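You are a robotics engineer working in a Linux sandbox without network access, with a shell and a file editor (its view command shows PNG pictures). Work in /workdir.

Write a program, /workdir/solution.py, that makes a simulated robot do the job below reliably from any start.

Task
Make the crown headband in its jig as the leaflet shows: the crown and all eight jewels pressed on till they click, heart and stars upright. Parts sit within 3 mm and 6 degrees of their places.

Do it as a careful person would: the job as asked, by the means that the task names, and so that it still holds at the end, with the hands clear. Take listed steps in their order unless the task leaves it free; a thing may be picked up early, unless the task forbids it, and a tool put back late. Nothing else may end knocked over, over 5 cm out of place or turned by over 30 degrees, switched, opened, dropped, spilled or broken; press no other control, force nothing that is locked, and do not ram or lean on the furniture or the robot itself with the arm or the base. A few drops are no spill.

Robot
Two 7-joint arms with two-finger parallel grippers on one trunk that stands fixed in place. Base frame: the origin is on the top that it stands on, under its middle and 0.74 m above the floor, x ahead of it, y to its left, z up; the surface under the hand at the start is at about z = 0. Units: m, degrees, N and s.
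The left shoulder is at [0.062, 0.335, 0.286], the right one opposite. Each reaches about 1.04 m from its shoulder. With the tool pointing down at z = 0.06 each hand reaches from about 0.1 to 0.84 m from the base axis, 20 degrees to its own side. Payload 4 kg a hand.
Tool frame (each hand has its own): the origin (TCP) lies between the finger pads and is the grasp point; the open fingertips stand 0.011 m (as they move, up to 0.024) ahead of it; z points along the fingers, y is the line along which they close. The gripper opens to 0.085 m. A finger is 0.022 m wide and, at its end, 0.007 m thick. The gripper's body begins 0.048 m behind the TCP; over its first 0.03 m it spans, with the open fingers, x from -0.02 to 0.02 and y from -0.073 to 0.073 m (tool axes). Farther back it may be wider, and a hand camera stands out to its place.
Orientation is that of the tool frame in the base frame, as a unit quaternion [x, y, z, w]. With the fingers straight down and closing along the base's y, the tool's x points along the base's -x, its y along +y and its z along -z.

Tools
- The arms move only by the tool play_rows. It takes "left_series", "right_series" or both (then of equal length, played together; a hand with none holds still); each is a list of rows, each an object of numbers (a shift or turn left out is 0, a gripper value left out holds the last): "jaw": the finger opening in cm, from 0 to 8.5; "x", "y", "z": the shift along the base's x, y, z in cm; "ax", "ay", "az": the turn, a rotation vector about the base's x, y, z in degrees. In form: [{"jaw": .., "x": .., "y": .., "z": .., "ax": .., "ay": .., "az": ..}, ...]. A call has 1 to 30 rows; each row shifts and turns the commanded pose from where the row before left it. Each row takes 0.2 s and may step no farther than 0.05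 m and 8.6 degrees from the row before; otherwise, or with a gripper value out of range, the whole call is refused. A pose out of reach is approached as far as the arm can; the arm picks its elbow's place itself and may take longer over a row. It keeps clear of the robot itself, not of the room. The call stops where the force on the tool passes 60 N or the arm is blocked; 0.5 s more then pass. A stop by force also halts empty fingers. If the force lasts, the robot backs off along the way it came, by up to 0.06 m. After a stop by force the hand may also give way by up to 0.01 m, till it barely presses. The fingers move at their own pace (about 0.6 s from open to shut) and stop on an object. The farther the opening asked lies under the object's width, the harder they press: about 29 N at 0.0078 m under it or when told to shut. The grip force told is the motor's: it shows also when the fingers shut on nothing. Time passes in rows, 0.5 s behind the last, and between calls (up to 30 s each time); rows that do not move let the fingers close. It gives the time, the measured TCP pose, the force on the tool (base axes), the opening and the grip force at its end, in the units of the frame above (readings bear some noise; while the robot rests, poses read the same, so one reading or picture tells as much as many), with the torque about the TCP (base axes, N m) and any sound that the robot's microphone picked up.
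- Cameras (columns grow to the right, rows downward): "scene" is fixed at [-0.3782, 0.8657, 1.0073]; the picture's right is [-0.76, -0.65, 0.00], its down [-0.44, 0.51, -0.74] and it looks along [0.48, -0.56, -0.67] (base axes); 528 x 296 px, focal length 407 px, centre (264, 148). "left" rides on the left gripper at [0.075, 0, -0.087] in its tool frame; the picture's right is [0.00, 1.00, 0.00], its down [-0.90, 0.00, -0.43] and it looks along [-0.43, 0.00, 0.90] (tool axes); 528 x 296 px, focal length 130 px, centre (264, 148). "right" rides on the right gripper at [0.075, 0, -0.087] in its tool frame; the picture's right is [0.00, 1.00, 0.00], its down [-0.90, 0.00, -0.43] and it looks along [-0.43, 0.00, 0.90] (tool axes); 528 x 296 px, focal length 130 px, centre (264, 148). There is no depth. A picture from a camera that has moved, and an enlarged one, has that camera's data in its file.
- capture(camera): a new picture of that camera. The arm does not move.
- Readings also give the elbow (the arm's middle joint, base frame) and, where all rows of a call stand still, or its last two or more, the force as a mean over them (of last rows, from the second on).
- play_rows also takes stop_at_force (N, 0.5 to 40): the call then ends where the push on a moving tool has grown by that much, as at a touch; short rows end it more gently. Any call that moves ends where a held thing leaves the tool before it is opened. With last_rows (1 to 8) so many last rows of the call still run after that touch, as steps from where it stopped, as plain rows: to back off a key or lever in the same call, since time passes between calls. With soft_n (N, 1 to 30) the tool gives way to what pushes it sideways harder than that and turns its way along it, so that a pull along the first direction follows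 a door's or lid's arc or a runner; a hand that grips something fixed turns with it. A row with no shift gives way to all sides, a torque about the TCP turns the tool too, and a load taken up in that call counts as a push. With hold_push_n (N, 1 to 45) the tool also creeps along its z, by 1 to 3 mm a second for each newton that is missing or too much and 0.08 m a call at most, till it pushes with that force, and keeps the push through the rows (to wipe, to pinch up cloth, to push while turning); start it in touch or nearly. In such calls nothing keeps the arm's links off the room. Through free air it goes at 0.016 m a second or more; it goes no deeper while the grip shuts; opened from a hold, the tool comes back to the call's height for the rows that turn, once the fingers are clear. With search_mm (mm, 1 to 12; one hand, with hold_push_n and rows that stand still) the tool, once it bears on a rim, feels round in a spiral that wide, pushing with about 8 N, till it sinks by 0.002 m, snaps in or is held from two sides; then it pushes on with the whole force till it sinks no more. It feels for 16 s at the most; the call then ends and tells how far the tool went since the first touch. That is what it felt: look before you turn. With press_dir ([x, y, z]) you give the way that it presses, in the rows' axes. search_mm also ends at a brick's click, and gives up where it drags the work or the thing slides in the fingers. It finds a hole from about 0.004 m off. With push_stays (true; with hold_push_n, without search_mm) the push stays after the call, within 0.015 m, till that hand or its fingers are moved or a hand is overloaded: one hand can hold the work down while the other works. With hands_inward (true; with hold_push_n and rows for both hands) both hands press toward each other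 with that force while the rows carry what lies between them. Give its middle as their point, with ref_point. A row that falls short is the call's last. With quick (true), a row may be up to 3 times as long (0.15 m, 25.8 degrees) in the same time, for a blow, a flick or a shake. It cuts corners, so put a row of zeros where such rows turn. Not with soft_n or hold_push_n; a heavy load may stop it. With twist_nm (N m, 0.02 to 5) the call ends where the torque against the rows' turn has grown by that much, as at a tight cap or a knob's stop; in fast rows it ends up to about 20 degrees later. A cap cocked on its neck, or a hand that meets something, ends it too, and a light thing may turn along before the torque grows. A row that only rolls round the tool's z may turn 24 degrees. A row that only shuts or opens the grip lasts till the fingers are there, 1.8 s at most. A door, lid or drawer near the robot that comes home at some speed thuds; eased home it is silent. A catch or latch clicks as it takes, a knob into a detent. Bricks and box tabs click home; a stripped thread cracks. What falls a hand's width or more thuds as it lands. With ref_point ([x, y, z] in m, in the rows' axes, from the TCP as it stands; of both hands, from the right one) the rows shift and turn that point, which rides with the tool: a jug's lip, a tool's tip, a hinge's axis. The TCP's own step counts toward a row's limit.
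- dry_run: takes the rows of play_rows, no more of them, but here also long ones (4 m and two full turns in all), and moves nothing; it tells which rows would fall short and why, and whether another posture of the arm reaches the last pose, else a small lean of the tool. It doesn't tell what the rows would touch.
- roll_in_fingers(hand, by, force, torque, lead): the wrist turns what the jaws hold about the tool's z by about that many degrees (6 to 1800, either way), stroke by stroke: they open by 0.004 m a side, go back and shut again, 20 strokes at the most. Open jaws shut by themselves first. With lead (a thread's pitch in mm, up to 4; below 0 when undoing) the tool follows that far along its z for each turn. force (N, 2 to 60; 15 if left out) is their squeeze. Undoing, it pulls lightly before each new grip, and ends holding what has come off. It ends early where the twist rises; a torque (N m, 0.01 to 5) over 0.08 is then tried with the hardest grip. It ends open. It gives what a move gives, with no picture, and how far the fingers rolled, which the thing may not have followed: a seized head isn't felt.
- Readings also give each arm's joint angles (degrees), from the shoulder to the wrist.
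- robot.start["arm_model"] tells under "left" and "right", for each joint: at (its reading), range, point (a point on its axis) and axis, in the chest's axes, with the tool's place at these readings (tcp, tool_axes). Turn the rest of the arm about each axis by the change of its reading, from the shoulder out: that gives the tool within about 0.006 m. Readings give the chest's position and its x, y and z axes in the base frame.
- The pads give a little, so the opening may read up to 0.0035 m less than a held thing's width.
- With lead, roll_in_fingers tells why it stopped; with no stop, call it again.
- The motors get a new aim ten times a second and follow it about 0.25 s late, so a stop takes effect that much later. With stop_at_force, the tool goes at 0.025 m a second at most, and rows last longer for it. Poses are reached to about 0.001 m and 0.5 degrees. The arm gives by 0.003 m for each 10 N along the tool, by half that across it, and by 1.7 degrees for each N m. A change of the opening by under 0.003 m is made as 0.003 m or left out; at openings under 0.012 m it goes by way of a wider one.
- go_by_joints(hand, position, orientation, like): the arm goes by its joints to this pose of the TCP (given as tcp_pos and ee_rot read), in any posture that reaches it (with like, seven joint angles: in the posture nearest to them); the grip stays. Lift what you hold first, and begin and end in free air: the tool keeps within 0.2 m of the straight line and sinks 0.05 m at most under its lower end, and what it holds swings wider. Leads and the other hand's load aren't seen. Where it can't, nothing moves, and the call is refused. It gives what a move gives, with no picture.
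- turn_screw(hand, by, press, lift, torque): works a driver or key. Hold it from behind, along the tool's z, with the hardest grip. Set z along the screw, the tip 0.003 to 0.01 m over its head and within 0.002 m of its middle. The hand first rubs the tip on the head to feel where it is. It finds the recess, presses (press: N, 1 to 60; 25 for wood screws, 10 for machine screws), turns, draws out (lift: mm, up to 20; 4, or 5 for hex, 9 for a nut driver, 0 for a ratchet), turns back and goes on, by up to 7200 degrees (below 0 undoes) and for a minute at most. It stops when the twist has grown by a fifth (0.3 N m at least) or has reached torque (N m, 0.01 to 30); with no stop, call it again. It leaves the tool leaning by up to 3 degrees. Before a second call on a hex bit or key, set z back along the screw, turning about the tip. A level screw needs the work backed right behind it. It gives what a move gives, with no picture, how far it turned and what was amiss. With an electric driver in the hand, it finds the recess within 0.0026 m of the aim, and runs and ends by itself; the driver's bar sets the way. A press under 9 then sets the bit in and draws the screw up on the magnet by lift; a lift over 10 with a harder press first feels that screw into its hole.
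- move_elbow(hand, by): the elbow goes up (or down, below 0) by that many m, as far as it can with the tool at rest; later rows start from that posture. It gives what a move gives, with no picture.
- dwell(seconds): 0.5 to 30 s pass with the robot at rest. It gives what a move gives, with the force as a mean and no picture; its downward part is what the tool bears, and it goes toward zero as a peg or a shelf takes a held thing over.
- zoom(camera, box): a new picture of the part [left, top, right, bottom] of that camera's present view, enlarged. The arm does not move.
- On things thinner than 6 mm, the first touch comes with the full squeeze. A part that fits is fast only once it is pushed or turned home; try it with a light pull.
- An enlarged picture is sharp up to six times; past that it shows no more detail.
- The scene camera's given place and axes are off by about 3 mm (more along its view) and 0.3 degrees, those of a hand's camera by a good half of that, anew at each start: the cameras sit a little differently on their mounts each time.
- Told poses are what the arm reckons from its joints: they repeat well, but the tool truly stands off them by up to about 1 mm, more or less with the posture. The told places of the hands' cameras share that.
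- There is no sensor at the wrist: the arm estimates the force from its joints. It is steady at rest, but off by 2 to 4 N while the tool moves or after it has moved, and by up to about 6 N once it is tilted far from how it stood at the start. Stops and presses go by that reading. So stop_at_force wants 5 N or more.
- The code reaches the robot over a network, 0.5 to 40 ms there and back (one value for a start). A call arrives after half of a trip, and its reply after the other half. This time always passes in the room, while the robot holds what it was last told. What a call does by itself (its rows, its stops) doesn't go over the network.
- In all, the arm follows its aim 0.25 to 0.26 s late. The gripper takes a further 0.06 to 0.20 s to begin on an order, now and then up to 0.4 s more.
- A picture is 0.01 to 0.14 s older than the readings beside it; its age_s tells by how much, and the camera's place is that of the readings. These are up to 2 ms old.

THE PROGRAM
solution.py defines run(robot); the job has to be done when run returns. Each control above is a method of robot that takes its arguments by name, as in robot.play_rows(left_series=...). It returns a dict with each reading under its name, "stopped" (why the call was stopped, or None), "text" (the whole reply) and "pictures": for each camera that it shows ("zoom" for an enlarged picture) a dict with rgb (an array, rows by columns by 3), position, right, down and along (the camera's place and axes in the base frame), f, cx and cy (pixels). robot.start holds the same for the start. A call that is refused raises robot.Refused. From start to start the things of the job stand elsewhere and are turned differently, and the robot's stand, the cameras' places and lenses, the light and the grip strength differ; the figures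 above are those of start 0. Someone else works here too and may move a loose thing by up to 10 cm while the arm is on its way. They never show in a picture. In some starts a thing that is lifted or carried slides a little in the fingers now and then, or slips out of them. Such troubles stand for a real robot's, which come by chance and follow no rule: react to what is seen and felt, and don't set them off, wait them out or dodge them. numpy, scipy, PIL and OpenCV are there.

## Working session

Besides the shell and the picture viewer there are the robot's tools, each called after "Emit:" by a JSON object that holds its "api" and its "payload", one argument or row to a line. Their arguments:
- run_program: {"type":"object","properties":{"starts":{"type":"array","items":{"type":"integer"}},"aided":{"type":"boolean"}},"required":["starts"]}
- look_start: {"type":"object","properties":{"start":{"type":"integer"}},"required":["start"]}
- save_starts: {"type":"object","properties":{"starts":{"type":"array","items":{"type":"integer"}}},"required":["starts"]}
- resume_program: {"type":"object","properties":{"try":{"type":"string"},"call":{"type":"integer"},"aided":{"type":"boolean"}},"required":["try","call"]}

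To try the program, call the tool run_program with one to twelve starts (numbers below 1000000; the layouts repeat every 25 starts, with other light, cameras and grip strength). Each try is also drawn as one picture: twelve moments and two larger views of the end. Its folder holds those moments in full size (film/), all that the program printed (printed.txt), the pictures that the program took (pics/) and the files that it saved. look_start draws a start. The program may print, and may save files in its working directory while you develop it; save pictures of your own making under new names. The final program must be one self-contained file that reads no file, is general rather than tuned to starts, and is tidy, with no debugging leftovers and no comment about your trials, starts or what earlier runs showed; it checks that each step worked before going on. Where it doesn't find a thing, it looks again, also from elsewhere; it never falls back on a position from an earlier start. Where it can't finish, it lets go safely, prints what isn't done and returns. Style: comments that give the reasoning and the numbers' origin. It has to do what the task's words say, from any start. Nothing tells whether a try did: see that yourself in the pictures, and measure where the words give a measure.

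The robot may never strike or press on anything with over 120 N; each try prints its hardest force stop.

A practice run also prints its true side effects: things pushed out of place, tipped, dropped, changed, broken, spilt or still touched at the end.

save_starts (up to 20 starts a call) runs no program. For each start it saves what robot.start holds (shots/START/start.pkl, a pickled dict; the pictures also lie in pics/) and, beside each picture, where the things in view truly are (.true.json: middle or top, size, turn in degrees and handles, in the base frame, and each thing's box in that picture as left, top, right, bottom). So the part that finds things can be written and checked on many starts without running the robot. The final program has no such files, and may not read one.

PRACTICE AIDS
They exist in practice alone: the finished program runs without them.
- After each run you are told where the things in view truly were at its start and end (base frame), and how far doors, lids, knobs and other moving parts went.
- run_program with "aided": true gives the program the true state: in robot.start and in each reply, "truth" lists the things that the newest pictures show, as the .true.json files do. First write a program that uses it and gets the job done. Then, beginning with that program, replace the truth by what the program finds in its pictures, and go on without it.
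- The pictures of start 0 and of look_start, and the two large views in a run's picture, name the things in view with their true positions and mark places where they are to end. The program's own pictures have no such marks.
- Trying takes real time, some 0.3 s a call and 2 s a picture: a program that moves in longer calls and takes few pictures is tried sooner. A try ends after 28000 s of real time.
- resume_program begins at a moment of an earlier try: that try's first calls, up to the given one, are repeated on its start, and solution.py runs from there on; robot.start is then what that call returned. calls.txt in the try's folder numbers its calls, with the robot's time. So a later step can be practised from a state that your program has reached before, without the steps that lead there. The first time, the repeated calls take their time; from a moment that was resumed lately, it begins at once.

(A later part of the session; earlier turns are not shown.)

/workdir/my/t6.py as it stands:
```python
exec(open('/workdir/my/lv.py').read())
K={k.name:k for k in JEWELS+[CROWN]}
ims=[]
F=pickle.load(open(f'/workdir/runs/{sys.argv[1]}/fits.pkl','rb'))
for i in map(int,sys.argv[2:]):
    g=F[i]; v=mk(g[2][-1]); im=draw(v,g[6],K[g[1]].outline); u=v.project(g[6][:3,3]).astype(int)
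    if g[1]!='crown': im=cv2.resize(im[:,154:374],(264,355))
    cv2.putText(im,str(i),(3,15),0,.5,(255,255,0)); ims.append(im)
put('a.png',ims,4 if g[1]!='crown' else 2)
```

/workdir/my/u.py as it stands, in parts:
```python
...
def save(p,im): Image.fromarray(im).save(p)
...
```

Emit:
{"api": "run_program", "payload": {
  "starts": [128,129,130,131,132,133,134,135,136,137,138,139]
}}

```text
start 128: the program ran to its end; ended at 362 s after 360 calls; force stops 0; side effects: none; picture: runs/033_start128/film.png
truly, at the start (base frame, m): gold crown middle [0.216, 0.278, 0.011], turned -55.0 degrees; red heart jewel middle [0.161, -0.144, 0.01], turned -60.0 degrees; blue star jewel middle [0.209, -0.089, 0.01], turned -71.0 degrees; blue star jewel middle [0.118, -0.198, 0.01], turned -105.0 degrees; pink round jewel middle [0.167, -0.194, 0.01], turned -76.0 degrees; purple round jewel middle [0.212, -0.139, 0.01], turned -85.0 degrees; pink round jewel middle [0.113, -0.148, 0.01], turned -65.0 degrees; green round jewel middle [0.216, -0.189, 0.01], turned -85.0 degrees; leaflet middle [0.473, 0.051, 0.133], turned -83.0 degrees; pink headband middle [0.148, 0.1, 0.016], turned -90.0 degrees; jewel tray middle [0.162, -0.144, 0.005], turned -85.0 degrees
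truly, at the end (base frame, m): gold crown middle [0.227, 0.102, 0.023], turned -89.0 degrees; red heart jewel middle [0.216, 0.102, 0.033], turned -89.0 degrees; blue star jewel middle [0.21, 0.071, 0.033], turned -88.0 degrees; blue star jewel middle [0.209, 0.131, 0.033], turned -89.0 degrees; green round jewel middle [0.232, 0.042, 0.033], turned -52.0 degrees; pink round jewel middle [0.249, 0.134, 0.033], turned -54.0 degrees; purple round jewel middle [0.262, 0.102, 0.033], turned -54.0 degrees; pink round jewel middle [0.25, 0.07, 0.033], turned -18.0 degrees; green round jewel middle [0.231, 0.162, 0.033], turned -52.0 degrees; pink headband middle [0.148, 0.101, 0.016], turned -89.0 degrees; leaflet middle [0.473, 0.051, 0.133], turned -83.0 degrees; jewel tray middle [0.163, -0.144, 0.005], turned -85.0 degrees
The crown and all eight jewels have clicked into their places.

start 129: the program ran to its end; ended at 379 s after 362 calls; force stops 0; side effects: none; picture: runs/033_start129/film.png
truly, at the start (base frame, m): gold crown middle [0.168, -0.132, 0.007], turned -114.0 degrees; red heart jewel middle [0.4, -0.527, 0.01], turned -48.0 degrees; blue star jewel middle [0.436, -0.464, 0.01], turned -59.0 degrees; blue star jewel middle [0.368, -0.589, 0.01], turned -93.0 degrees; green round jewel middle [0.339, -0.493, 0.01], turned -73.0 degrees; pink round jewel middle [0.415, -0.575, 0.01], turned -64.0 degrees; purple round jewel middle [0.449, -0.512, 0.01], turned -73.0 degrees; pink round jewel middle [0.353, -0.541, 0.01], turned -53.0 degrees; green round jewel middle [0.463, -0.56, 0.01], turned -73.0 degrees; jewel tray middle [0.401, -0.527, 0.005], turned -73.0 degrees; pink headband middle [0.246, -0.32, 0.016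], turned -45.0 degrees; leaflet middle [0.552, -0.2, 0.133], turned -32.0 degrees
truly, at the end (base frame, m): gold crown middle [0.303, -0.267, 0.023], turned -47.0 degrees; red heart jewel middle [0.295, -0.274, 0.033], turned -46.0 degrees; blue star jewel middle [0.269, -0.257, 0.033], turned -47.0 degrees; blue star jewel middle [0.31, -0.301, 0.033], turned -45.0 degrees; green round jewel middle [0.347, -0.307, 0.033], turned -46.0 degrees; pink round jewel middle [0.297, -0.228, 0.033], turned -10.0 degrees; purple round jewel middle [0.328, -0.243, 0.033], turned -45.0 degrees; pink round jewel middle [0.341, -0.275, 0.033], turned -11.0 degrees; green round jewel middle [0.264, -0.22, 0.033], turned -10.0 degrees; pink headband middle [0.245, -0.321, 0.016], turned -47.0 degrees; leaflet middle [0.552, -0.2, 0.133], turned -32.0 degrees; jewel tray middle [0.401, -0.526, 0.005], turned -73.0 degrees
The crown and all eight jewels have clicked into their places.

start 130: the program ran to its end; ended at 570 s after 506 calls; force stops 0; side effects: none; picture: runs/033_start130/film.png
truly, at the start (base frame, m): gold crown middle [0.095, -0.177, 0.017], turned 137.0 degrees; red heart jewel middle [0.353, -0.561, 0.01], turned -16.0 degrees; blue star jewel middle [0.35, -0.489, 0.01], turned -27.0 degrees; blue star jewel middle [0.359, -0.63, 0.01], turned -61.0 degrees; green round jewel middle [0.283, -0.565, 0.01], turned -41.0 degrees; pink round jewel middle [0.391, -0.593, 0.01], turned -32.0 degrees; purple round jewel middle [0.387, -0.523, 0.01], turned -41.0 degrees; pink round jewel middle [0.321, -0.598, 0.01], turned -21.0 degrees; green round jewel middle [0.424, -0.556, 0.01], turned -41.0 degrees; leaflet middle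 [0.497, -0.171, 0.133], turned -43.0 degrees; jewel tray middle [0.354, -0.56, 0.005], turned -41.0 degrees; pink headband middle [0.246, -0.32, 0.016], turned -45.0 degrees
truly, at the end (base frame, m): gold crown middle [0.303, -0.265, 0.023], turned -45.0 degrees; red heart jewel middle [0.296, -0.272, 0.033], turned -45.0 degrees; blue star jewel middle [0.268, -0.256, 0.033], turned 26.0 degrees; blue star jewel middle [0.312, -0.299, 0.033], turned -45.0 degrees; green round jewel middle [0.348, -0.305, 0.033], turned 26.0 degrees; pink round jewel middle [0.297, -0.226, 0.033], turned 28.0 degrees; purple round jewel middle [0.328, -0.24, 0.033], turned -8.0 degrees; pink round jewel middle [0.342, -0.272, 0.033], turned 28.0 degrees; green round jewel middle [0.264, -0.219, 0.033], turned 27.0 degrees; pink headband middle [0.247, -0.32, 0.016], turned -46.0 degrees; leaflet middle [0.497, -0.171, 0.133], turned -43.0 degrees; jewel tray middle [0.353, -0.56, 0.005], turned -41.0 degrees
Trouble: the crown is no longer where it was seen
Trouble: the crown was not made out
Trouble: it found no way there; nothing moved
Trouble: the crown is no longer where it was seen
Trouble: it found no way there; nothing moved
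Trouble: it found no way there; nothing moved
Trouble: it found no way there; nothing moved
The crown and all eight jewels have clicked into their places.

start 131: the program ran to its end; ended at 372 s after 365 calls; force stops 0; side effects: none; picture: runs/033_start131/film.png
truly, at the start (base frame, m): gold crown middle [0.202, 0.299, 0.014], turned -52.0 degrees; red heart jewel middle [0.22, -0.153, 0.01], turned -38.0 degrees; blue star jewel middle [0.243, -0.084, 0.01], turned -49.0 degrees; blue star jewel middle [0.2, -0.219, 0.01], turned -83.0 degrees; green round jewel middle [0.153, -0.13, 0.01], turned -63.0 degrees; pink round jewel middle [0.243, -0.196, 0.01], turned -54.0 degrees; purple round jewel middle [0.265, -0.129, 0.01], turned -63.0 degrees; pink round jewel middle [0.176, -0.175, 0.01], turned -43.0 degrees; green round jewel middle [0.287, -0.174, 0.01], turned -63.0 degrees; leaflet middle [0.427, 0.218, 0.133], turned -83.0 degrees; jewel tray middle [0.22, -0.152, 0.005], turned -63.0 degrees; pink headband middle [0.148, 0.1, 0.016], turned -90.0 degrees
truly, at the end (base frame, m): gold crown middle [0.227, 0.097, 0.023], turned -91.0 degrees; red heart jewel middle [0.216, 0.098, 0.033], turned -91.0 degrees; blue star jewel middle [0.208, 0.069, 0.033], turned -18.0 degrees; green round jewel middle [0.23, 0.037, 0.033], turned -56.0 degrees; pink round jewel middle [0.25, 0.129, 0.033], turned -19.0 degrees; purple round jewel middle [0.262, 0.097, 0.033], turned -56.0 degrees; pink round jewel middle [0.249, 0.065, 0.033], turned -19.0 degrees; pink headband middle [0.148, 0.099, 0.016], turned -91.0 degrees; jewel tray middle [0.221, -0.153, 0.005], turned -63.0 degrees; leaflet middle [0.427, 0.218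, 0.133], turned -83.0 degrees
The crown and all eight jewels have clicked into their places.

start 132: the program ran to its end; ended at 333 s after 209 calls; force stops 0; side effects: none; picture: runs/033_start132/film.png
truly, at the start (base frame, m): gold crown middle [0.132, -0.17, 0.014], turned 42.0 degrees; red heart jewel middle [0.396, -0.502, 0.01], turned -33.0 degrees; blue star jewel middle [0.413, -0.431, 0.01], turned -44.0 degrees; blue star jewel middle [0.381, -0.57, 0.01], turned -78.0 degrees; green round jewel middle [0.327, -0.485, 0.01], turned -58.0 degrees; pink round jewel middle [0.423, -0.544, 0.01], turned -49.0 degrees; purple round jewel middle [0.439, -0.475, 0.01], turned -58.0 degrees; pink round jewel middle [0.354, -0.527, 0.01], turned -38.0 degrees; green round jewel middle [0.465, -0.517, 0.01], turned -58.0 degrees; leaflet middle [0.443, -0.105, 0.133], turned -34.0 degrees; jewel tray middle [0.396, -0.501, 0.005], turned -58.0 degrees; pink headband middle [0.246, -0.32, 0.016], turned -45.0 degrees
truly, at the end (base frame, m): gold crown middle [0.302, -0.265, 0.023], turned -45.0 degrees; red heart jewel middle [0.311, -0.287, 0.033], turned -45.0 degrees; blue star jewel middle [0.413, -0.431, 0.01], turned -44.0 degrees; blue star jewel middle [0.381, -0.57, 0.01], turned -78.0 degrees; green round jewel middle [0.327, -0.485, 0.01], turned -58.0 degrees; pink round jewel middle [0.423, -0.544, 0.01], turned -49.0 degrees; purple round jewel middle [0.439, -0.475, 0.01], turned -58.0 degrees; pink round jewel middle [0.354, -0.527, 0.01], turned -38.0 degrees; green round jewel middle [0.465, -0.517, 0.01], turned -58.0 degrees; pink headband middle [0.246, -0.32, 0.016], turned -45.0 degrees; leaflet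 middle [0.443, -0.105, 0.133], turned -34.0 degrees; jewel tray middle [0.396, -0.501, 0.005], turned -58.0 degrees
Trouble: the hand was stopped on its way
Trouble: neither arm can take the red heart to its place
Trouble: neither arm can take the red heart to its place
Trouble: neither arm can take the red heart to its place
Trouble: neither arm can take the red heart to its place
Trouble: neither arm can take the red heart to its place
Trouble: neither arm can take the red heart to its place
Trouble: neither arm can take the red heart to its place
Trouble: neither arm can take the red heart to its place
Trouble: neither arm can take the red heart to its place
Trouble: neither arm can take the red heart to its place
Trouble: neither arm can take the red heart to its place
Trouble: neither arm can take the red heart to its place
Trouble: neither arm can take the red heart to its place
Trouble: neither arm can take the red heart to its place
Trouble: neither arm can take the red heart to its place
Not done: red heart, blue star, blue star, purple round jewel, pink round jewel, pink round jewel, green round jewel, green round jewel

start 133: the program ran to its end; ended at 396 s after 369 calls; force stops 0; side effects: none; picture: runs/033_start133/film.png
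truly, at the start (base frame, m): gold crown middle [0.171, -0.167, 0.008], turned 60.0 degrees; red heart jewel middle [0.417, -0.555, 0.01], turned -30.0 degrees; blue star jewel middle [0.43, -0.484, 0.01], turned -41.0 degrees; blue star jewel middle [0.407, -0.624, 0.01], turned -75.0 degrees; green round jewel middle [0.348, -0.543, 0.01], turned -55.0 degrees; pink round jewel middle [0.447, -0.595, 0.01], turned -46.0 degrees; purple round jewel middle [0.458, -0.525, 0.01], turned -55.0 degrees; pink round jewel middle [0.377, -0.583, 0.01], turned -35.0 degrees; green round jewel middle [0.487, -0.566, 0.01], turned -55.0 degrees; jewel tray middle [0.418, -0.554, 0.005], turned -55.0 degrees; leaflet middle [0.457, -0.12, 0.133], turned -36.0 degrees; pink headband middle [0.246, -0.32, 0.016], turned -45.0 degrees
truly, at the end (base frame, m): gold crown middle [0.305, -0.268, 0.023], turned -48.0 degrees; red heart jewel middle [0.297, -0.275, 0.033], turned -49.0 degrees; blue star jewel middle [0.312, -0.302, 0.033], turned -46.0 degrees; blue star jewel middle [0.271, -0.257, 0.033], turned 24.0 degrees; green round jewel middle [0.268, -0.22, 0.033], turned 24.0 degrees; pink round jewel middle [0.343, -0.277, 0.033], turned -11.0 degrees; purple round jewel middle [0.331, -0.244, 0.033], turned -15.0 degrees; pink round jewel middle [0.3, -0.229, 0.033], turned 25.0 degrees; green round jewel middle [0.349, -0.309, 0.033], turned -12.0 degrees; pink headband middle [0.247, -0.321, 0.016], turned -48.0 degrees; leaflet middle [0.457, -0.12, 0.133], turned -36.0 degrees; jewel tray middle [0.418, -0.554, 0.005], turned -55.0 degrees
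The crown and all eight jewels have clicked into their places.

start 134: the program ran to its end; ended at 440 s after 396 calls; force stops 0; side effects: none; picture: runs/033_start134/film.png
truly, at the start (base frame, m): gold crown middle [0.113, -0.138, 0.019], turned 122.0 degrees; red heart jewel middle [0.364, -0.524, 0.01], turned 7.0 degrees; blue star jewel middle [0.332, -0.459, 0.01], turned -4.0 degrees; blue star jewel middle [0.397, -0.585, 0.01], turned -38.0 degrees; green round jewel middle [0.301, -0.555, 0.01], turned -18.0 degrees; pink round jewel middle [0.412, -0.538, 0.01], turned -9.0 degrees; purple round jewel middle [0.38, -0.475, 0.01], turned -18.0 degrees; pink round jewel middle [0.349, -0.571, 0.01], turned 2.0 degrees; green round jewel middle [0.427, -0.491, 0.01], turned -18.0 degrees; leaflet middle [0.356, -0.063, 0.133], turned -40.0 degrees; jewel tray middle [0.364, -0.523, 0.005], turned -18.0 degrees; pink headband middle [0.246, -0.32, 0.016], turned -45.0 degrees
truly, at the end (base frame, m): gold crown middle [0.305, -0.267, 0.023], turned -47.0 degrees; red heart jewel middle [0.297, -0.275, 0.033], turned -46.0 degrees; blue star jewel middle [0.311, -0.301, 0.033], turned 27.0 degrees; blue star jewel middle [0.27, -0.257, 0.033], turned 25.0 degrees; green round jewel middle [0.267, -0.221, 0.033], turned 61.0 degrees; pink round jewel middle [0.343, -0.276, 0.033], turned 23.0 degrees; purple round jewel middle [0.331, -0.243, 0.033], turned 23.0 degrees; pink round jewel middle [0.3, -0.229, 0.033], turned 60.0 degrees; green round jewel middle [0.349, -0.308, 0.033], turned 24.0 degrees; pink headband middle [0.247, -0.321, 0.016], turned -48.0 degrees; leaflet middle [0.356, -0.063, 0.133], turned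 -40.0 degrees; jewel tray middle [0.364, -0.523, 0.005], turned -18.0 degrees
Trouble: the green round jewel has moved
The crown and all eight jewels have clicked into their places.

start 135: the program ran to its end; ended at 440 s after 426 calls; force stops 0; side effects: none; picture: runs/033_start135/film.png
truly, at the start (base frame, m): gold crown middle [0.19, -0.091, 0.007], turned -42.0 degrees; red heart jewel middle [0.39, -0.525, 0.01], turned 6.0 degrees; blue star jewel middle [0.359, -0.459, 0.01], turned -5.0 degrees; blue star jewel middle [0.421, -0.587, 0.01], turned -39.0 degrees; green round jewel middle [0.326, -0.555, 0.01], turned -19.0 degrees; pink round jewel middle [0.437, -0.541, 0.01], turned -10.0 degrees; purple round jewel middle [0.406, -0.477, 0.01], turned -19.0 degrees; pink round jewel middle [0.373, -0.571, 0.01], turned 1.0 degrees; green round jewel middle [0.453, -0.494, 0.01], turned -19.0 degrees; leaflet middle [0.375, -0.026, 0.133], turned -43.0 degrees; jewel tray middle [0.39, -0.524, 0.005], turned -19.0 degrees; pink headband middle [0.246, -0.32, 0.016], turned -45.0 degrees
truly, at the end (base frame, m): gold crown middle [0.305, -0.269, 0.023], turned -48.0 degrees; red heart jewel middle [0.297, -0.276, 0.033], turned -47.0 degrees; blue star jewel middle [0.311, -0.302, 0.033], turned 25.0 degrees; blue star jewel middle [0.271, -0.258, 0.033], turned 24.0 degrees; green round jewel middle [0.269, -0.221, 0.033], turned 59.0 degrees; pink round jewel middle [0.343, -0.278, 0.033], turned 23.0 degrees; purple round jewel middle [0.332, -0.245, 0.033], turned 24.0 degrees; pink round jewel middle [0.301, -0.23, 0.033], turned 62.0 degrees; green round jewel middle [0.348, -0.311, 0.033], turned 23.0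 degrees; pink headband middle [0.246, -0.321, 0.016], turned -48.0 degrees; jewel tray middle [0.39, -0.524, 0.005], turned -19.0 degrees; leaflet middle [0.375, -0.026, 0.133], turned -43.0 degrees
The crown and all eight jewels have clicked into their places.

start 136: the program ran to its end; ended at 375 s after 367 calls; force stops 0; side effects: none; picture: runs/033_start136/film.png
truly, at the start (base frame, m): gold crown middle [0.125, -0.185, 0.013], turned 5.0 degrees; red heart jewel middle [0.442, -0.525, 0.01], turned -9.0 degrees; blue star jewel middle [0.429, -0.454, 0.01], turned -20.0 degrees; blue star jewel middle [0.456, -0.593, 0.01], turned -54.0 degrees; green round jewel middle [0.372, -0.537, 0.01], turned -34.0 degrees; leaflet middle [0.478, -0.203, 0.133], turned -47.0 degrees; jewel tray middle [0.442, -0.524, 0.005], turned -34.0 degrees
truly, at the end (base frame, m): gold crown middle [0.305, -0.269, 0.023], turned -48.0 degrees; red heart jewel middle [0.297, -0.276, 0.033], turned -47.0 degrees; blue star jewel middle [0.311, -0.303, 0.033], turned 27.0 degrees; blue star jewel middle [0.271, -0.258, 0.033], turned 23.0 degrees; green round jewel middle [0.268, -0.222, 0.033], turned 24.0 degrees; pink round jewel middle [0.343, -0.278, 0.033], turned 23.0 degrees; purple round jewel middle [0.331, -0.245, 0.033], turned -9.0 degrees; pink round jewel middle [0.3, -0.23, 0.033], turned 59.0 degrees; green round jewel middle [0.348, -0.311, 0.033], turned -11.0 degrees; pink headband middle [0.246, -0.322, 0.016], turned -48.0 degrees; leaflet middle [0.478, -0.203, 0.133], turned -47.0 degrees; jewel tray middle [0.442, -0.525, 0.005], turned -34.0 degrees
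The crown and all eight jewels have clicked into their places.

start 137: the program ran to its end; ended at 367 s after 361 calls; force stops 0; side effects: none; picture: runs/033_start137/film.png
truly, at the start (base frame, m): gold crown middle [0.139, -0.175, 0.013], turned -141.0 degrees; red heart jewel middle [0.387, -0.5, 0.01], turned -41.0 degrees; blue star jewel middle [0.414, -0.432, 0.01], turned -52.0 degrees; blue star jewel middle [0.364, -0.565, 0.01], turned -86.0 degrees; green round jewel middle [0.322, -0.474, 0.01], turned -66.0 degrees; pink round jewel middle [0.409, -0.545, 0.01], turned -57.0 degrees; purple round jewel middle [0.434, -0.479, 0.01], turned -66.0 degrees; pink round jewel middle [0.343, -0.52, 0.01], turned -46.0 degrees; green round jewel middle [0.454, -0.524, 0.01], turned -66.0 degrees; leaflet middle [0.487, -0.059, 0.133], turned -37.0 degrees; pink headband middle [0.246, -0.32, 0.016], turned -45.0 degrees; jewel tray middle [0.388, -0.499, 0.005], turned -66.0 degrees
truly, at the end (base frame, m): gold crown middle [0.305, -0.268, 0.023], turned -48.0 degrees; red heart jewel middle [0.297, -0.275, 0.033], turned -49.0 degrees; blue star jewel middle [0.312, -0.302, 0.033], turned -46.0 degrees; blue star jewel middle [0.272, -0.257, 0.033], turned -48.0 degrees; green round jewel middle [0.348, -0.31, 0.033], turned -46.0 degrees; pink round jewel middle [0.343, -0.277, 0.033], turned -13.0 degrees; purple round jewel middle [0.332, -0.245, 0.033], turned -10.0 degrees; pink round jewel middle [0.301, -0.229, 0.033], turned 23.0 degrees; green round jewel middle [0.269, -0.221, 0.033], turned -13.0 degrees; pink headband middle [0.246, -0.321, 0.016], turned -48.0 degrees; jewel tray middle [0.388, -0.499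, 0.005], turned -66.0 degrees; leaflet middle [0.487, -0.059, 0.133], turned -37.0 degrees
The crown and all eight jewels have clicked into their places.

start 138: the program ran to its end; ended at 383 s after 364 calls; force stops 0; side effects: none; picture: runs/033_start138/film.png
truly, at the start (base frame, m): gold crown middle [0.146, -0.056, 0.007], turned 82.0 degrees; red heart jewel middle [0.393, -0.477, 0.01], turned -6.0 degrees; blue star jewel middle [0.376, -0.406, 0.01], turned -17.0 degrees; blue star jewel middle [0.41, -0.543, 0.01], turned -51.0 degrees; green round jewel middle [0.324, -0.492, 0.01], turned -31.0 degrees; pink round jewel middle [0.435, -0.501, 0.01], turned -22.0 degrees; purple round jewel middle [0.419, -0.433, 0.01], turned -31.0 degrees; pink round jewel middle [0.367, -0.518, 0.01], turned -11.0 degrees; green round jewel middle [0.461, -0.459, 0.01], turned -31.0 degrees; leaflet middle [0.48, -0.102, 0.133], turned -46.0 degrees; jewel tray middle [0.393, -0.475, 0.005], turned -31.0 degrees
truly, at the end (base frame, m): gold crown middle [0.27, -0.232, 0.023], turned -47.0 degrees; red heart jewel middle [0.262, -0.239, 0.033], turned -46.0 degrees; blue star jewel middle [0.235, -0.222, 0.033], turned 25.0 degrees; blue star jewel middle [0.276, -0.266, 0.033], turned 27.0 degrees; green round jewel middle [0.313, -0.273, 0.033], turned 25.0 degrees; pink round jewel middle [0.308, -0.241, 0.033], turned 25.0 degrees; purple round jewel middle [0.296, -0.208, 0.033], turned 26.0 degrees; pink round jewel middle [0.264, -0.193, 0.033], turned 62.0 degrees; green round jewel middle [0.232, -0.185, 0.033], turned 25.0 degrees; pink headband middle [0.211, -0.285, 0.016], turned -48.0 degrees; leaflet middle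 [0.48, -0.102, 0.133], turned -46.0 degrees; jewel tray middle [0.392, -0.475, 0.005], turned -31.0 degrees
The crown and all eight jewels have clicked into their places.

start 139: the program ran to its end; ended at 376 s after 364 calls; force stops 0; side effects: none; picture: runs/033_start139/film.png
truly, at the start (base frame, m): gold crown middle [0.07, -0.114, 0.017], turned -129.0 degrees; red heart jewel middle [0.456, -0.506, 0.01], turned -41.0 degrees; blue star jewel middle [0.483, -0.439, 0.01], turned -52.0 degrees; blue star jewel middle [0.432, -0.571, 0.01], turned -86.0 degrees; green round jewel middle [0.39, -0.48, 0.01], turned -66.0 degrees; pink round jewel middle [0.476, -0.551, 0.01], turned -57.0 degrees; purple round jewel middle [0.502, -0.485, 0.01], turned -66.0 degrees; pink round jewel middle [0.411, -0.525, 0.01], turned -46.0 degrees; green round jewel middle [0.522, -0.531, 0.01], turned -66.0 degrees; jewel tray middle [0.456, -0.505, 0.005], turned -66.0 degrees; leaflet middle [0.501, -0.163, 0.133], turned -39.0 degrees; pink headband middle [0.246, -0.32, 0.016], turned -45.0 degrees
truly, at the end (base frame, m): gold crown middle [0.303, -0.266, 0.023], turned -47.0 degrees; red heart jewel middle [0.295, -0.274, 0.033], turned -48.0 degrees; blue star jewel middle [0.269, -0.256, 0.033], turned -48.0 degrees; blue star jewel middle [0.31, -0.3, 0.033], turned -45.0 degrees; green round jewel middle [0.265, -0.219, 0.033], turned -10.0 degrees; pink round jewel middle [0.341, -0.274, 0.033], turned -12.0 degrees; purple round jewel middle [0.328, -0.242, 0.033], turned -8.0 degrees; pink round jewel middle [0.297, -0.228, 0.033], turned 24.0 degrees; green round jewel middle [0.347, -0.307, 0.033], turned -48.0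 degrees; pink headband middle [0.245, -0.32, 0.016], turned -46.0 degrees; leaflet middle [0.501, -0.163, 0.133], turned -39.0 degrees; jewel tray middle [0.456, -0.505, 0.005], turned -66.0 degrees
The crown and all eight jewels have clicked into their places.
```

```bash
cd /workdir && grep -n "== red heart" -A32 runs/033_start132/log.txt | sed -n 1,75p | cut -c1-170; echo; echo; sed -n 1,75p runs/033_start130/log.txt | cut -c1-170
```

```text
30:== red heart t=84.4 [ 395.1 -503.3   12.3] yaw 0.0 tilt 0.0 
31-  plan right across 0 tool [ 396.3 -504.5   30. ] yaw -0.0 tilt 3.0 spin 0 gap [55, 75]
32-   fit#10 measure_crown crown n=2 q=0.92 d=[0.96 0.14 0.14] [-0.01  0.01 -0.45] | [ 301.2 -265.9   27.7] yaw -45.8 tilt 0.0
33-   fit#11 measure_crown crown n=2 q=0.92 d=[0.96 0.14 0.14] [-0.01  0.01 -0.45] | [ 301.2 -265.9   27.7] yaw -45.8 tilt 0.0
34-   match 0.91 [ 395.8 -501.2   12.3] yaw -36.0 tilt 0.0
35-   match 0.91 [ 395.8 -501.2   12.3] yaw -36.0 tilt 0.0
36-   match 0.88 [ 400.6 -501.4   24. ] yaw -36.0 tilt 0.0
37-   match 0.77 [ 405.5 -501.7   36. ] yaw -36.0 tilt 0.0
38-   fit#12 sight red he n=1 q=1.00 d=[-0.1  -0.29 -1.05] [-0.01  0.02  2.3 ] | [ 395.5 -501.4   11.2] yaw -33.7 tilt 0.0
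39-   fit#13 sight red he n=1 q=1.00 d=[ -3.87  -2.77 -11.88] [-0.04 -0.05  2.12] | [ 395.8 -501.4   12.1] yaw -33.9 tilt 0.1
40-   fit#14 sight red he n=1 q=0.67 d=[-3.07 -1.6  -5.74] [-0.03 -0.01 -2.9 ] | [ 402.1 -501.2   30.3] yaw -38.9 tilt 0.0
41-  plan right across 0 tool [ 395.9 -503.1   29. ] yaw -33.7 tilt 3.0 spin 0 gap [54, 75]
42-   fit#15 pick red he n=2 q=1.00 d=[0.27 0.18 0.9 ] [-0.05  0.02 -0.29] | [ 395.8 -501.4   12.2] yaw -34.0 tilt 0.1
43-   fit#16 pick red he n=1 q=1.00 d=[-0.    0.01  0.01] [-0.05  0.13 -0.02] | [ 395.8 -501.4   12.2] yaw -34.0 tilt 0.2
44-   fit#17 pick red he n=3 q=0.99 d=[ 0.    0.01 -0.  ] [-0.05  0.09 -0.1 ] | [ 395.8 -501.4   12.2] yaw -34.1 tilt 0.2
45-   fit#18 pick red he n=1 q=0.92 d=[ 0.02  0.05 -0.04] [-0.1   0.18 -0.14] | [ 395.9 -501.4   12.1] yaw -34.2 tilt 0.4
46-   touch True tips 3.7 F 4.6
47-   felt 12.0 (seen 12.2) tool over goal 0.2
48-   fit#19 check_hold red he n=1 q=0.90 d=[0.53 0.12 0.44] [-0.02  0.06  0.02] | [ 396.2 -501.5   12.4] yaw -34.1 tilt 0.2
49-  picked w 21.7/21.1 grip 43.7
50-   !! swing 118.2 [0.3041, -0.2794, 0.0807] ['stopped (right hand): the held thing left the tool; the commanded pose is now the measured one']
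51- TROUBLE place Trouble('the hand was stopped on its way') t=118.2
52-  let go
53-   solid#20 0.40 [ 314.9 -285.2   12.3] tilt 0 spread 0.025
54-   solid#21 0.41 [ 311.7 -285.1   12.3] tilt 0 spread 0.007
55-   solid#22 0.55 [ 311.7 -285.6   24. ] tilt 0 spread 0.007
56-   solid#23 0.82 [ 311.7 -286.5   36. ] tilt 0 spread 0.007
57:== red heart t=128.0 [ 311.7 -286.5   36. ] yaw -48.0 tilt 0.0 TILT 0
58-  way#24 room 26 None
59- TROUBLE pick Trouble('neither arm can take the red heart to its place') t=128.0
60-  let go
61-   solid#25 0.42 [ 314.9 -284.8   12.3] tilt 0 spread 0.025
62-   solid#26 0.38 [ 311.7 -284.7   12.3] tilt 0 spread 0.007
63-   solid#27 0.54 [ 311.8 -285.2   24. ] tilt 0 spread 0.007
64-   solid#28 0.80 [ 311.7 -286.1   36. ] tilt 0 spread 0.007
65:== red heart t=142.1 [ 311.7 -286.1   36. ] yaw -48.0 tilt 0.0 TILT 0
66-  way#29 room 26 None
67- TROUBLE pick Trouble('neither arm can take the red heart to its place') t=142.1
68-  let go
69-   solid#30 0.41 [ 314.9 -285.2   12.3] tilt 0 spread 0.025
70-   solid#31 0.40 [ 311.7 -285.1   12.3] tilt 0 spread 0.007
71-   solid#32 0.55 [ 312.1 -285.6   24. ] tilt 0 spread 0.007
72-   solid#33 0.81 [ 311.7 -286.5   36. ] tilt 0 spread 0.007
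73:== red heart t=156.2 [ 311.7 -286.5   36. ] yaw -48.0 tilt 0.0 TILT 0
74-  way#34 room 26 None
75- TROUBLE pick Trouble('neither arm can take the red heart to its place') t=156.2
76-  let go
77-   solid#35 0.42 [ 314.5 -284.8   12.3] tilt 0 spread 0.025
78-   solid#36 0.38 [ 311.3 -285.1   12.3] tilt 0 spread 0.007
79-   solid#37 0.55 [ 311.8 -285.6   24. ] tilt 0 spread 0.007
80-   solid#38 0.82 [ 311.4 -286.6   36. ] tilt 0 spread 0.007
81:== red heart t=170.4 [ 311.4 -286.6   36. ] yaw -48.0 tilt 0.0 TILT 0
82-  way#39 room 26 None
83-  plan left across 0 tool [ 310.5 -287.4   53.2] yaw -48.0 tilt 0.0 spin 0 gap [65, 60]
84-   fit#40 measure_crown crown n=2 q=0.92 d=[-0.97 -0.1  -0.15] [-0.01 -0.02  0.5 ] | [ 300.4 -265.2   27.5] yaw -45.3 tilt 0.0
85-   fit#41 measure_crown crown n=2 q=0.92 d=[-0.97 -0.1  -0.15] [-0.01 -0.02  0.5 ] | [ 300.4 -265.2   27.5] yaw -45.3 tilt 0.0
86-   match 0.92 [ 311.4 -285.2   36. ] yaw -48.0 tilt 0.0
87-   match 0.72 [ 305.5 -278.9   12.3] yaw -48.0 tilt 0.0
88-   match 0.87 [ 308.4 -282.4   24. ] yaw -42.0 tilt 0.0
89-   match 0.91 [ 311.4 -285.2   36. ] yaw -48.0 tilt 0.0
90-   fit#42 sight red he n=1 q=0.94 d=[ 6.43  0.01 17.12] [-0.04  0.08  2.41] | [ 309.8 -283.7   29.4] yaw -45.6 tilt 0.1
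91-   fit#43 sight red he n=1 q=0.96 d=[ 2.64 -0.12  7.48] [-0.01  0.06 -3.57] | [ 310.3 -284.2   31.5] yaw -45.6 tilt 0.1
92-   fit#44 sight red he n=1 q=0.96 d=[-1.13 -0.16 -3.59] [0.   0.02 2.54] | [ 310.5 -284.5   32.4] yaw -45.5 tilt 0.0
93- TROUBLE pick Trouble('neither arm can take the red heart to its place') t=196.0
94-  let go
95-   solid#45 0.42 [ 313.  -285.1   12.3] tilt 0 spread 0.025
96-   solid#46 0.33 [ 309.4 -285.2   12.3] tilt 0 spread 0.007
97-   solid#47 0.52 [ 311.2 -285.2   24. ] tilt 0 spread 0.007
98-   solid#48 0.83 [ 311.5 -285.6   36. ] tilt 0 spread 0.007
99:== red heart t=201.2 [ 311.5 -285.6   36. ] yaw -48.0 tilt 0.0 TILT 0
100-  way#49 room 26 None
101- TROUBLE pick Trouble('neither arm can take the red heart to its place') t=201.2
102-  let go
103-   solid#50 0.42 [ 312.6 -285.3   12.3] tilt 0 spread 0.025
104-   solid#51 0.34 [ 309.6 -285.6   12.3] tilt 0 spread 0.007


survey leaflet [ 442.1 -243.6    0. ] yaw -42.0 tilt 0.0 tab [ 291. -276.   20.] yaw -48.0 tilt 0.0 mounts ['[ 1.12  0.28 -2.46] [-0.13 -0.16  0.11]', '[ 0.81  0.14 -2.15
== crown t=8.7 [  95. -176.   18.] yaw 140.0 tilt 0.0 
  plan left across 2 tool [ 114.8 -193.    29.5] yaw 155.8 tilt 0.0 spin 0 gap [22, 56]
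  tab [ 287.2 -277.9   19.4] yaw -44.9 tilt 0.0
   match 0.81 [  97. -176.   18.] yaw 132.0 tilt 0.0
   fit#0 sight crown n=1 q=0.84 d=[-0.3   2.14  1.87] [-18.95  -6.02   3.88] | [  95.6 -177.7   19.9] yaw 136.8 tilt 19.9
   fit#1 sight crown n=1 q=0.84 d=[-1.52  0.88  1.88] [-19.33  -4.7   -4.03] | [  95.6 -177.7   19.9] yaw 136.8 tilt 19.9
  plan left across 4 tool [ 138.9 -207.7   34.2] yaw -7.0 tilt 22.5 spin 0 gap [20, 45]
  tab [ 288.4 -278.1   19.5] yaw -44.9 tilt 0.1
   match 0.11 [ 101.5 -179.8   20.2] yaw 137.9 tilt 19.9
 TROUBLE pick Trouble('the crown is no longer where it was seen') t=66.2
  let go
== crown t=76.5 [  96.4 -174.1   18. ] yaw 140.0 tilt 0.0 
  plan left across 2 tool [ 116.2 -191.1   29.5] yaw -24.2 tilt 0.0 spin 0 gap [24, 56]
   match 0.58 [  96.4 -178.1   18. ] yaw 138.0 tilt 0.0
   fit#2 sight crown n=1 q=0.31 d=[  7.92   1.81 -16.72] [-7.56  3.55  0.47] | [  89.3 -174.1    1.3] yaw 138.2 tilt 8.4
   fit#3 sight crown n=1 q=0.26 d=[  4.08   3.96 -12.68] [-10.     0.61  -2.94] | [  90.8 -174.5    5.3] yaw 137.0 tilt 10.0
 TROUBLE pick Trouble('the crown was not made out') t=84.3
  let go
== crown t=94.3 [  96.4 -174.1   18. ] yaw 140.0 tilt 0.0 
  plan left across 2 tool [ 116.2 -191.1   29.5] yaw 155.8 tilt 0.0 spin 0 gap [24, 56]
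  tab [ 287.1 -277.7   18.9] yaw -44.8 tilt 0.0
   match 0.80 [  96.4 -176.1   18. ] yaw 132.0 tilt 0.0
   fit#4 sight crown n=1 q=0.83 d=[-0.79  1.67  1.56] [-18.96  -5.87   3.9 ] | [  95.7 -177.8   19.6] yaw 136.8 tilt 19.8
   fit#5 sight crown n=1 q=0.83 d=[-1.84  3.29  1.55] [-19.33  -4.53  -4.02] | [  95.7 -177.8   19.6] yaw 136.8 tilt 19.8
  plan left across 4 tool [ 139.  -207.8   34. ] yaw 173.0 tilt 22.3 spin 0 gap [16, 45]
   halved 1
   halved 1
   halved 0
 TROUBLE pick Refused('it found no way there; nothing moved') t=119.6
  let go
== crown t=121.7 [  95.1 -177.7   18. ] yaw 130.0 tilt 0.0 
  plan left across 2 tool [ 111.6 -197.8   29.5] yaw 145.8 tilt 0.0 spin 0 gap [18, 56]
   match 0.80 [  95.1 -177.7   18. ] yaw 132.0 tilt 0.0
   fit#6 sight crown n=1 q=0.94 d=[-0.45 -0.33  1.86] [-18.62  -6.01   3.88] | [  95.6 -177.8   19.9] yaw 136.8 tilt 19.6
   fit#7 sight crown n=1 q=0.94 d=[-0.43 -0.34  1.86] [-18.52  -6.34   5.86] | [  95.6 -177.8   19.9] yaw 136.8 tilt 19.6
  plan left across 4 tool [ 139.  -207.8   34.2] yaw -7.0 tilt 22.3 spin 0 gap [21, 45]
  tab [ 289.  -278.2   19. ] yaw -44.9 tilt 0.0
   match 0.21 [  99.6 -177.9   20.5] yaw 137.9 tilt 19.6
 TROUBLE pick Trouble('the crown is no longer where it was seen') t=142.0
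  let go
== crown t=152.2 [  97.  -174.2   18. ] yaw 140.0 tilt 0.0 
  plan left across 2 tool [ 116.7 -191.2   29.5] yaw 155.8 tilt 0.0 spin 0 gap [24, 56]
  tab [ 287.3 -277.8   19. ] yaw -44.9 tilt 0.0
   match 0.81 [  97.  -176.2   18. ] yaw 132.0 tilt 0.0
   fit#8 sight crown n=1 q=0.85 d=[-0.32  1.82  1.8 ] [-18.81  -5.78   3.94] | [  95.8 -177.6   19.8] yaw 136.8 tilt 19.7
   fit#9 sight crown n=1 q=0.84 d=[-1.35  3.38  1.8 ] [-19.18  -4.46  -3.98] | [  95.8 -177.6   19.8] yaw 136.8 tilt 19.7
  plan left across 4 tool [ 139.2 -207.6   34.3] yaw 173.0 tilt 22.2 spin 0 gap [16, 45]
   halved 1
   halved 1
   halved 0
 TROUBLE pick Refused('it found no way there; nothing moved') t=177.4
  let go
== crown t=179.5 [  95.3 -177.8   18. ] yaw 130.0 tilt 0.0 
  plan left across 2 tool [ 111.8 -198.    29.5] yaw 145.8 tilt 0.0 spin 0 gap [18, 56]
   match 0.80 [  95.3 -177.8   18. ] yaw 132.0 tilt 0.0
   fit#10 sight crown n=1 q=0.83 d=[-0.27 -0.32  2.21] [-18.81  -5.91   3.88] | [  95.7 -177.8   20.2] yaw 136.8 tilt 19.7
   fit#11 sight crown n=1 q=0.83 d=[-0.26 -0.33  2.21] [-18.7   -6.24   5.85] | [  95.7 -177.8   20.2] yaw 136.8 tilt 19.7
  plan left across 2 tool [ 113.8 -200.9   31.2] yaw 159.1 tilt 28.4 spin 0 gap [-2, 42]
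   halved 1
   halved 0
   halved 0
 TROUBLE pick Refused('it found no way there; nothing moved') t=184.9
  let go
== crown t=187.0 [  95.3 -177.8   18. ] yaw 130.0 tilt 0.0 
  plan left across 2 tool [ 111.8 -198.    29.5] yaw 145.8 tilt 0.0 spin 0 gap [18, 56]
   match 0.80 [  95.3 -177.8   18. ] yaw 132.0 tilt 0.0
   fit#12 sight crown n=1 q=0.81 d=[-0.22 -0.19  2.03] [-18.57  -5.66   3.87] | [  95.6 -177.8   20. ] yaw 136.7 tilt 19.4
   fit#13 sight crown n=1 q=0.81 d=[-0.21 -0.2   2.04] [-18.48  -5.99   5.85] | [  95.6 -177.8   20. ] yaw 136.7 tilt 19.4
  plan left across 2 tool [ 113.6 -200.9   31.2] yaw -21.1 tilt 28.1 spin 0 gap [-2, 42]
  tab [ 288.4 -278.1   19.5] yaw -45.0 tilt 0.0
   halved 1
   halved 1
   halved 0
   halved 0
```

View /workdir/runs/033_start132/film.png

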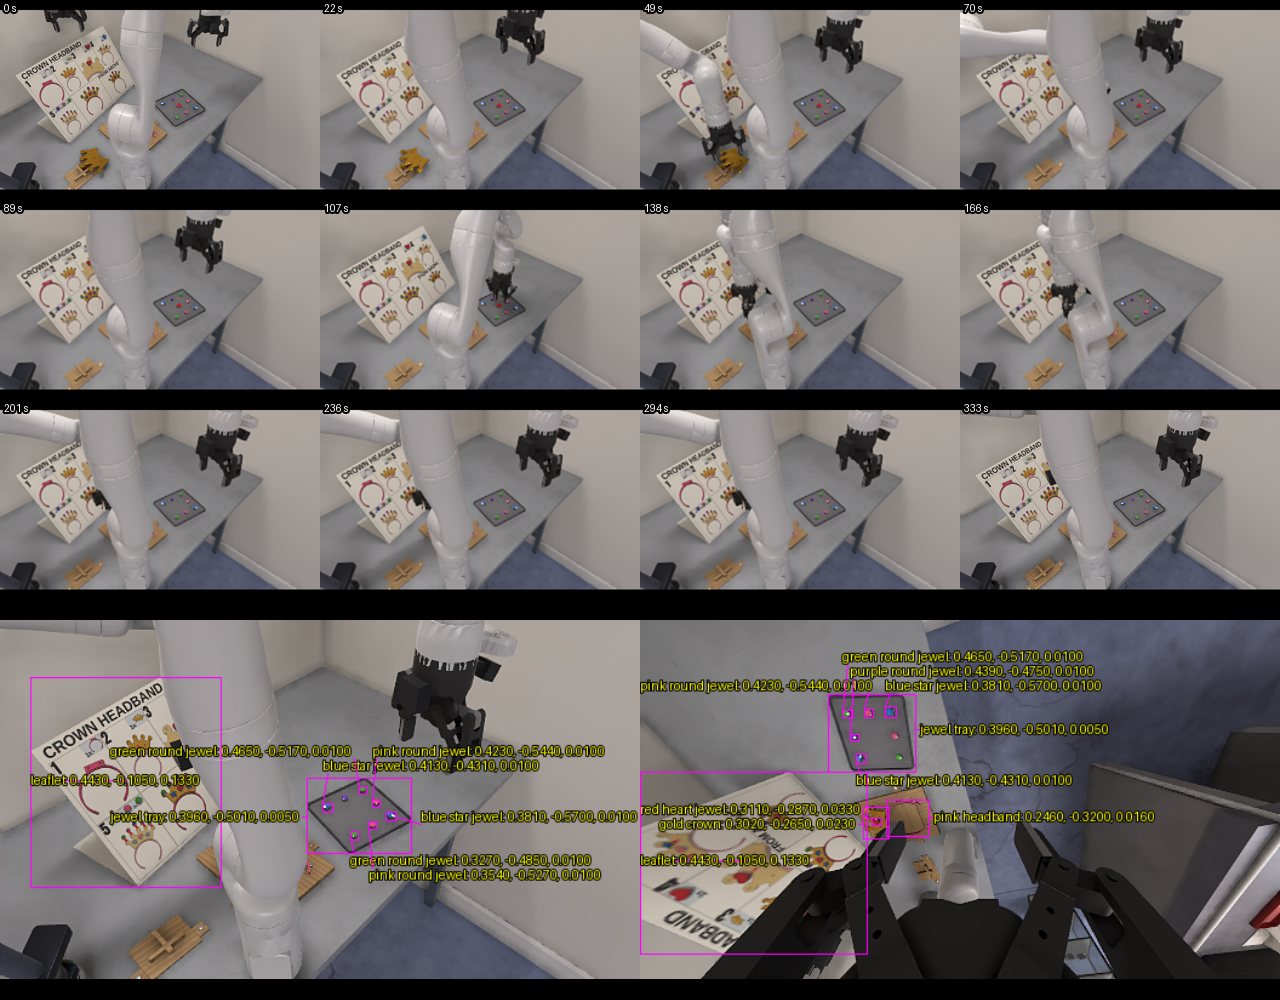

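```bash
cd /workdir && sed -n 75,100p runs/033_start130/log.txt | cut -c1-150; ls runs/033_start130/pics | grep png | head -40 | tr '\n' ' '; python3 my/t6.py 033_start130 0 2; cp pics/a.png pics/a1.png;  python3 my/t6.py 033_start132 40 ; cp pics/a.png pics/a2.png; cat my/m.py
```

```text
   halved 0
 TROUBLE pick Refused('it found no way there; nothing moved') t=207.3
  let go
== crown t=209.4 [  96.4 -178.1   18. ] yaw 130.0 tilt 0.0 
  plan left across 0 tool [  90.1 -183.8   28. ] yaw -50.0 tilt 6.0 spin 0 gap [21, 54]
   match 0.68 [  96.4 -176.1   18. ] yaw 138.0 tilt 0.0
   fit#14 sight crown n=1 q=0.92 d=[-0.04  1.54  3.83] [-18.72  -5.5   -2.04] | [  95.4 -177.2   21.8] yaw 136.9 tilt 19.5
   fit#15 sight crown n=1 q=0.92 d=[1.27 0.24 3.83] [-18.3   -6.79   5.88] | [  95.4 -177.2   21.8] yaw 136.9 tilt 19.5
  plan left across 4 tool [ 139.  -207.2   35.7] yaw -6.9 tilt 22.7 spin 0 gap [21, 45]
   fit#16 pick crown n=2 q=0.82 d=[-0.02  0.26 -0.34] [-0.15 -0.3  -0.15] | [  95.3 -177.3   21.4] yaw 136.8 tilt 19.7
   fit#17 pick crown n=1 q=0.97 d=[ 0.04  0.31 -0.16] [ 0.03 -0.07 -0.03] | [  95.1 -177.4   21.2] yaw 136.8 tilt 19.7
   fit#18 pick crown n=3 q=0.84 d=[-0.1   0.06  0.07] [ 0.13 -0.05 -0.08] | [  95.3 -177.4   21.5] yaw 136.8 tilt 19.6
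   fit#19 pick crown n=1 q=0.96 d=[ 0.27  0.26 -0.07] [-0.04  0.01  0.04] | [  95.  -177.4   21.3] yaw 136.8 tilt 19.7
   fit#20 check_hold crown n=2 q=0.97 d=[ 1.17  0.21 -0.21] [-0.15 -0.45  0.42] | [  94.4 -176.7   21.3] yaw 137.3 tilt 19.9
  picked w 59.3/60.5 grip 27.1
   fit#21 check_hold crown n=2 q=0.94 d=[-0.23 -0.05  0.17] [-0.12  0.07  0.16] | [ 300.8 -265.2   43. ] yaw -44.6 tilt 0.4
    home [ 255.3 -238.8   43.5] q [78.2 49.9 -2.1 81.6 26.4 44.2 95.7]
      aim 46.5 at [ 254.8 -238.7   46.4] F [-0.1 -0.8 -1.9] w 59.3 
      aim 45.0 at [ 255.  -238.6   45.2] F [ 1.4  0.1 -0.6] w 59.3 
      aim 43.5 at [ 255.1 -239.    44.6] F [ 1.  -0.4  1.7] w 59.3 
      aim 42.0 at [ 255.2 -239.1   44.5] F [1.  0.  3.5] w 59.3 
      aim 40.5 at [ 255.2 -239.3   43.9] F [-0.2 -1.1  5.9] w 59.3 
      aim 38.0 at [ 255.2 -239.4   43.7] F [-0.9  0.2  9.5] w 59.3 
      aim 35.5 at [ 255.2 -239.5   43.7] F [-1.1  1.3 12.8] w 59.3 
      aim 33.0 at [ 255.3 -239.8   43.6] F [-1.8  3.2 17.7] w 59.3 
      aim 30.5 at [ 255.4 -240.3   43.6] F [-2.1  4.5 20.8] w 59.3 
000_left.png 000_right.png 000_scene.png 006_zoom.png 007_zoom.png 008_left.png 009_right.png 010_zoom.png 011_zoom.png 019_zoom.png 021_zoom.png 023_zoom.png 032_left.png 033_zoom.png 034_zoom.png 037_zoom.png 039_zoom.png 042_zoom.png 047_left.png 048_zoom.png 054_left.png 055_zoom.png 059_left.png 060_zoom.png 061_zoom.png 067_left.png 068_zoom.png 072_zoom.png 074_zoom.png 076_zoom.png 084_left.png 085_zoom.png 086_zoom.png 097_left.png 098_zoom.png 099_zoom.png 102_zoom.png 104_zoom.png 107_zoom.png 112_left.png import sys,glob
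from PIL import Image, ImageDraw
out=sys.argv[1]; cols=int(sys.argv[2]); fs=sys.argv[3:]
ims=[Image.open(f).convert('RGB') for f in fs]
w=max(i.width for i in ims); h=max(i.height for i in ims)
M=Image.new('RGB',(w*cols,h*((len(ims)+cols-1)//cols)))
for i,(im,f) in enumerate(zip(ims,fs)):
    ImageDraw.Draw(im).text((3,3),f.split('/')[-1],fill=(255,255,0)); M.paste(im,(w*(i%cols),h*(i//cols)))
M.save(out)
```

```bash
cd /workdir && python3 my/m.py pics/a.png 2 runs/033_start130/pics/047_left.png runs/033_start130/pics/048_zoom.png pics/a2.png $(ls runs/033_start132/pics/*zoom.png | tail -1) && python3 my/m.py pics/b.png 1 pics/a.png pics/a1.png && python3 -c "
from PIL import Image
im=Image.open('pics/b.png'); print(im.size); im.crop((0,0,im.width,900)).save('pics/b.png')"
```

```text
(2112, 1184)
```

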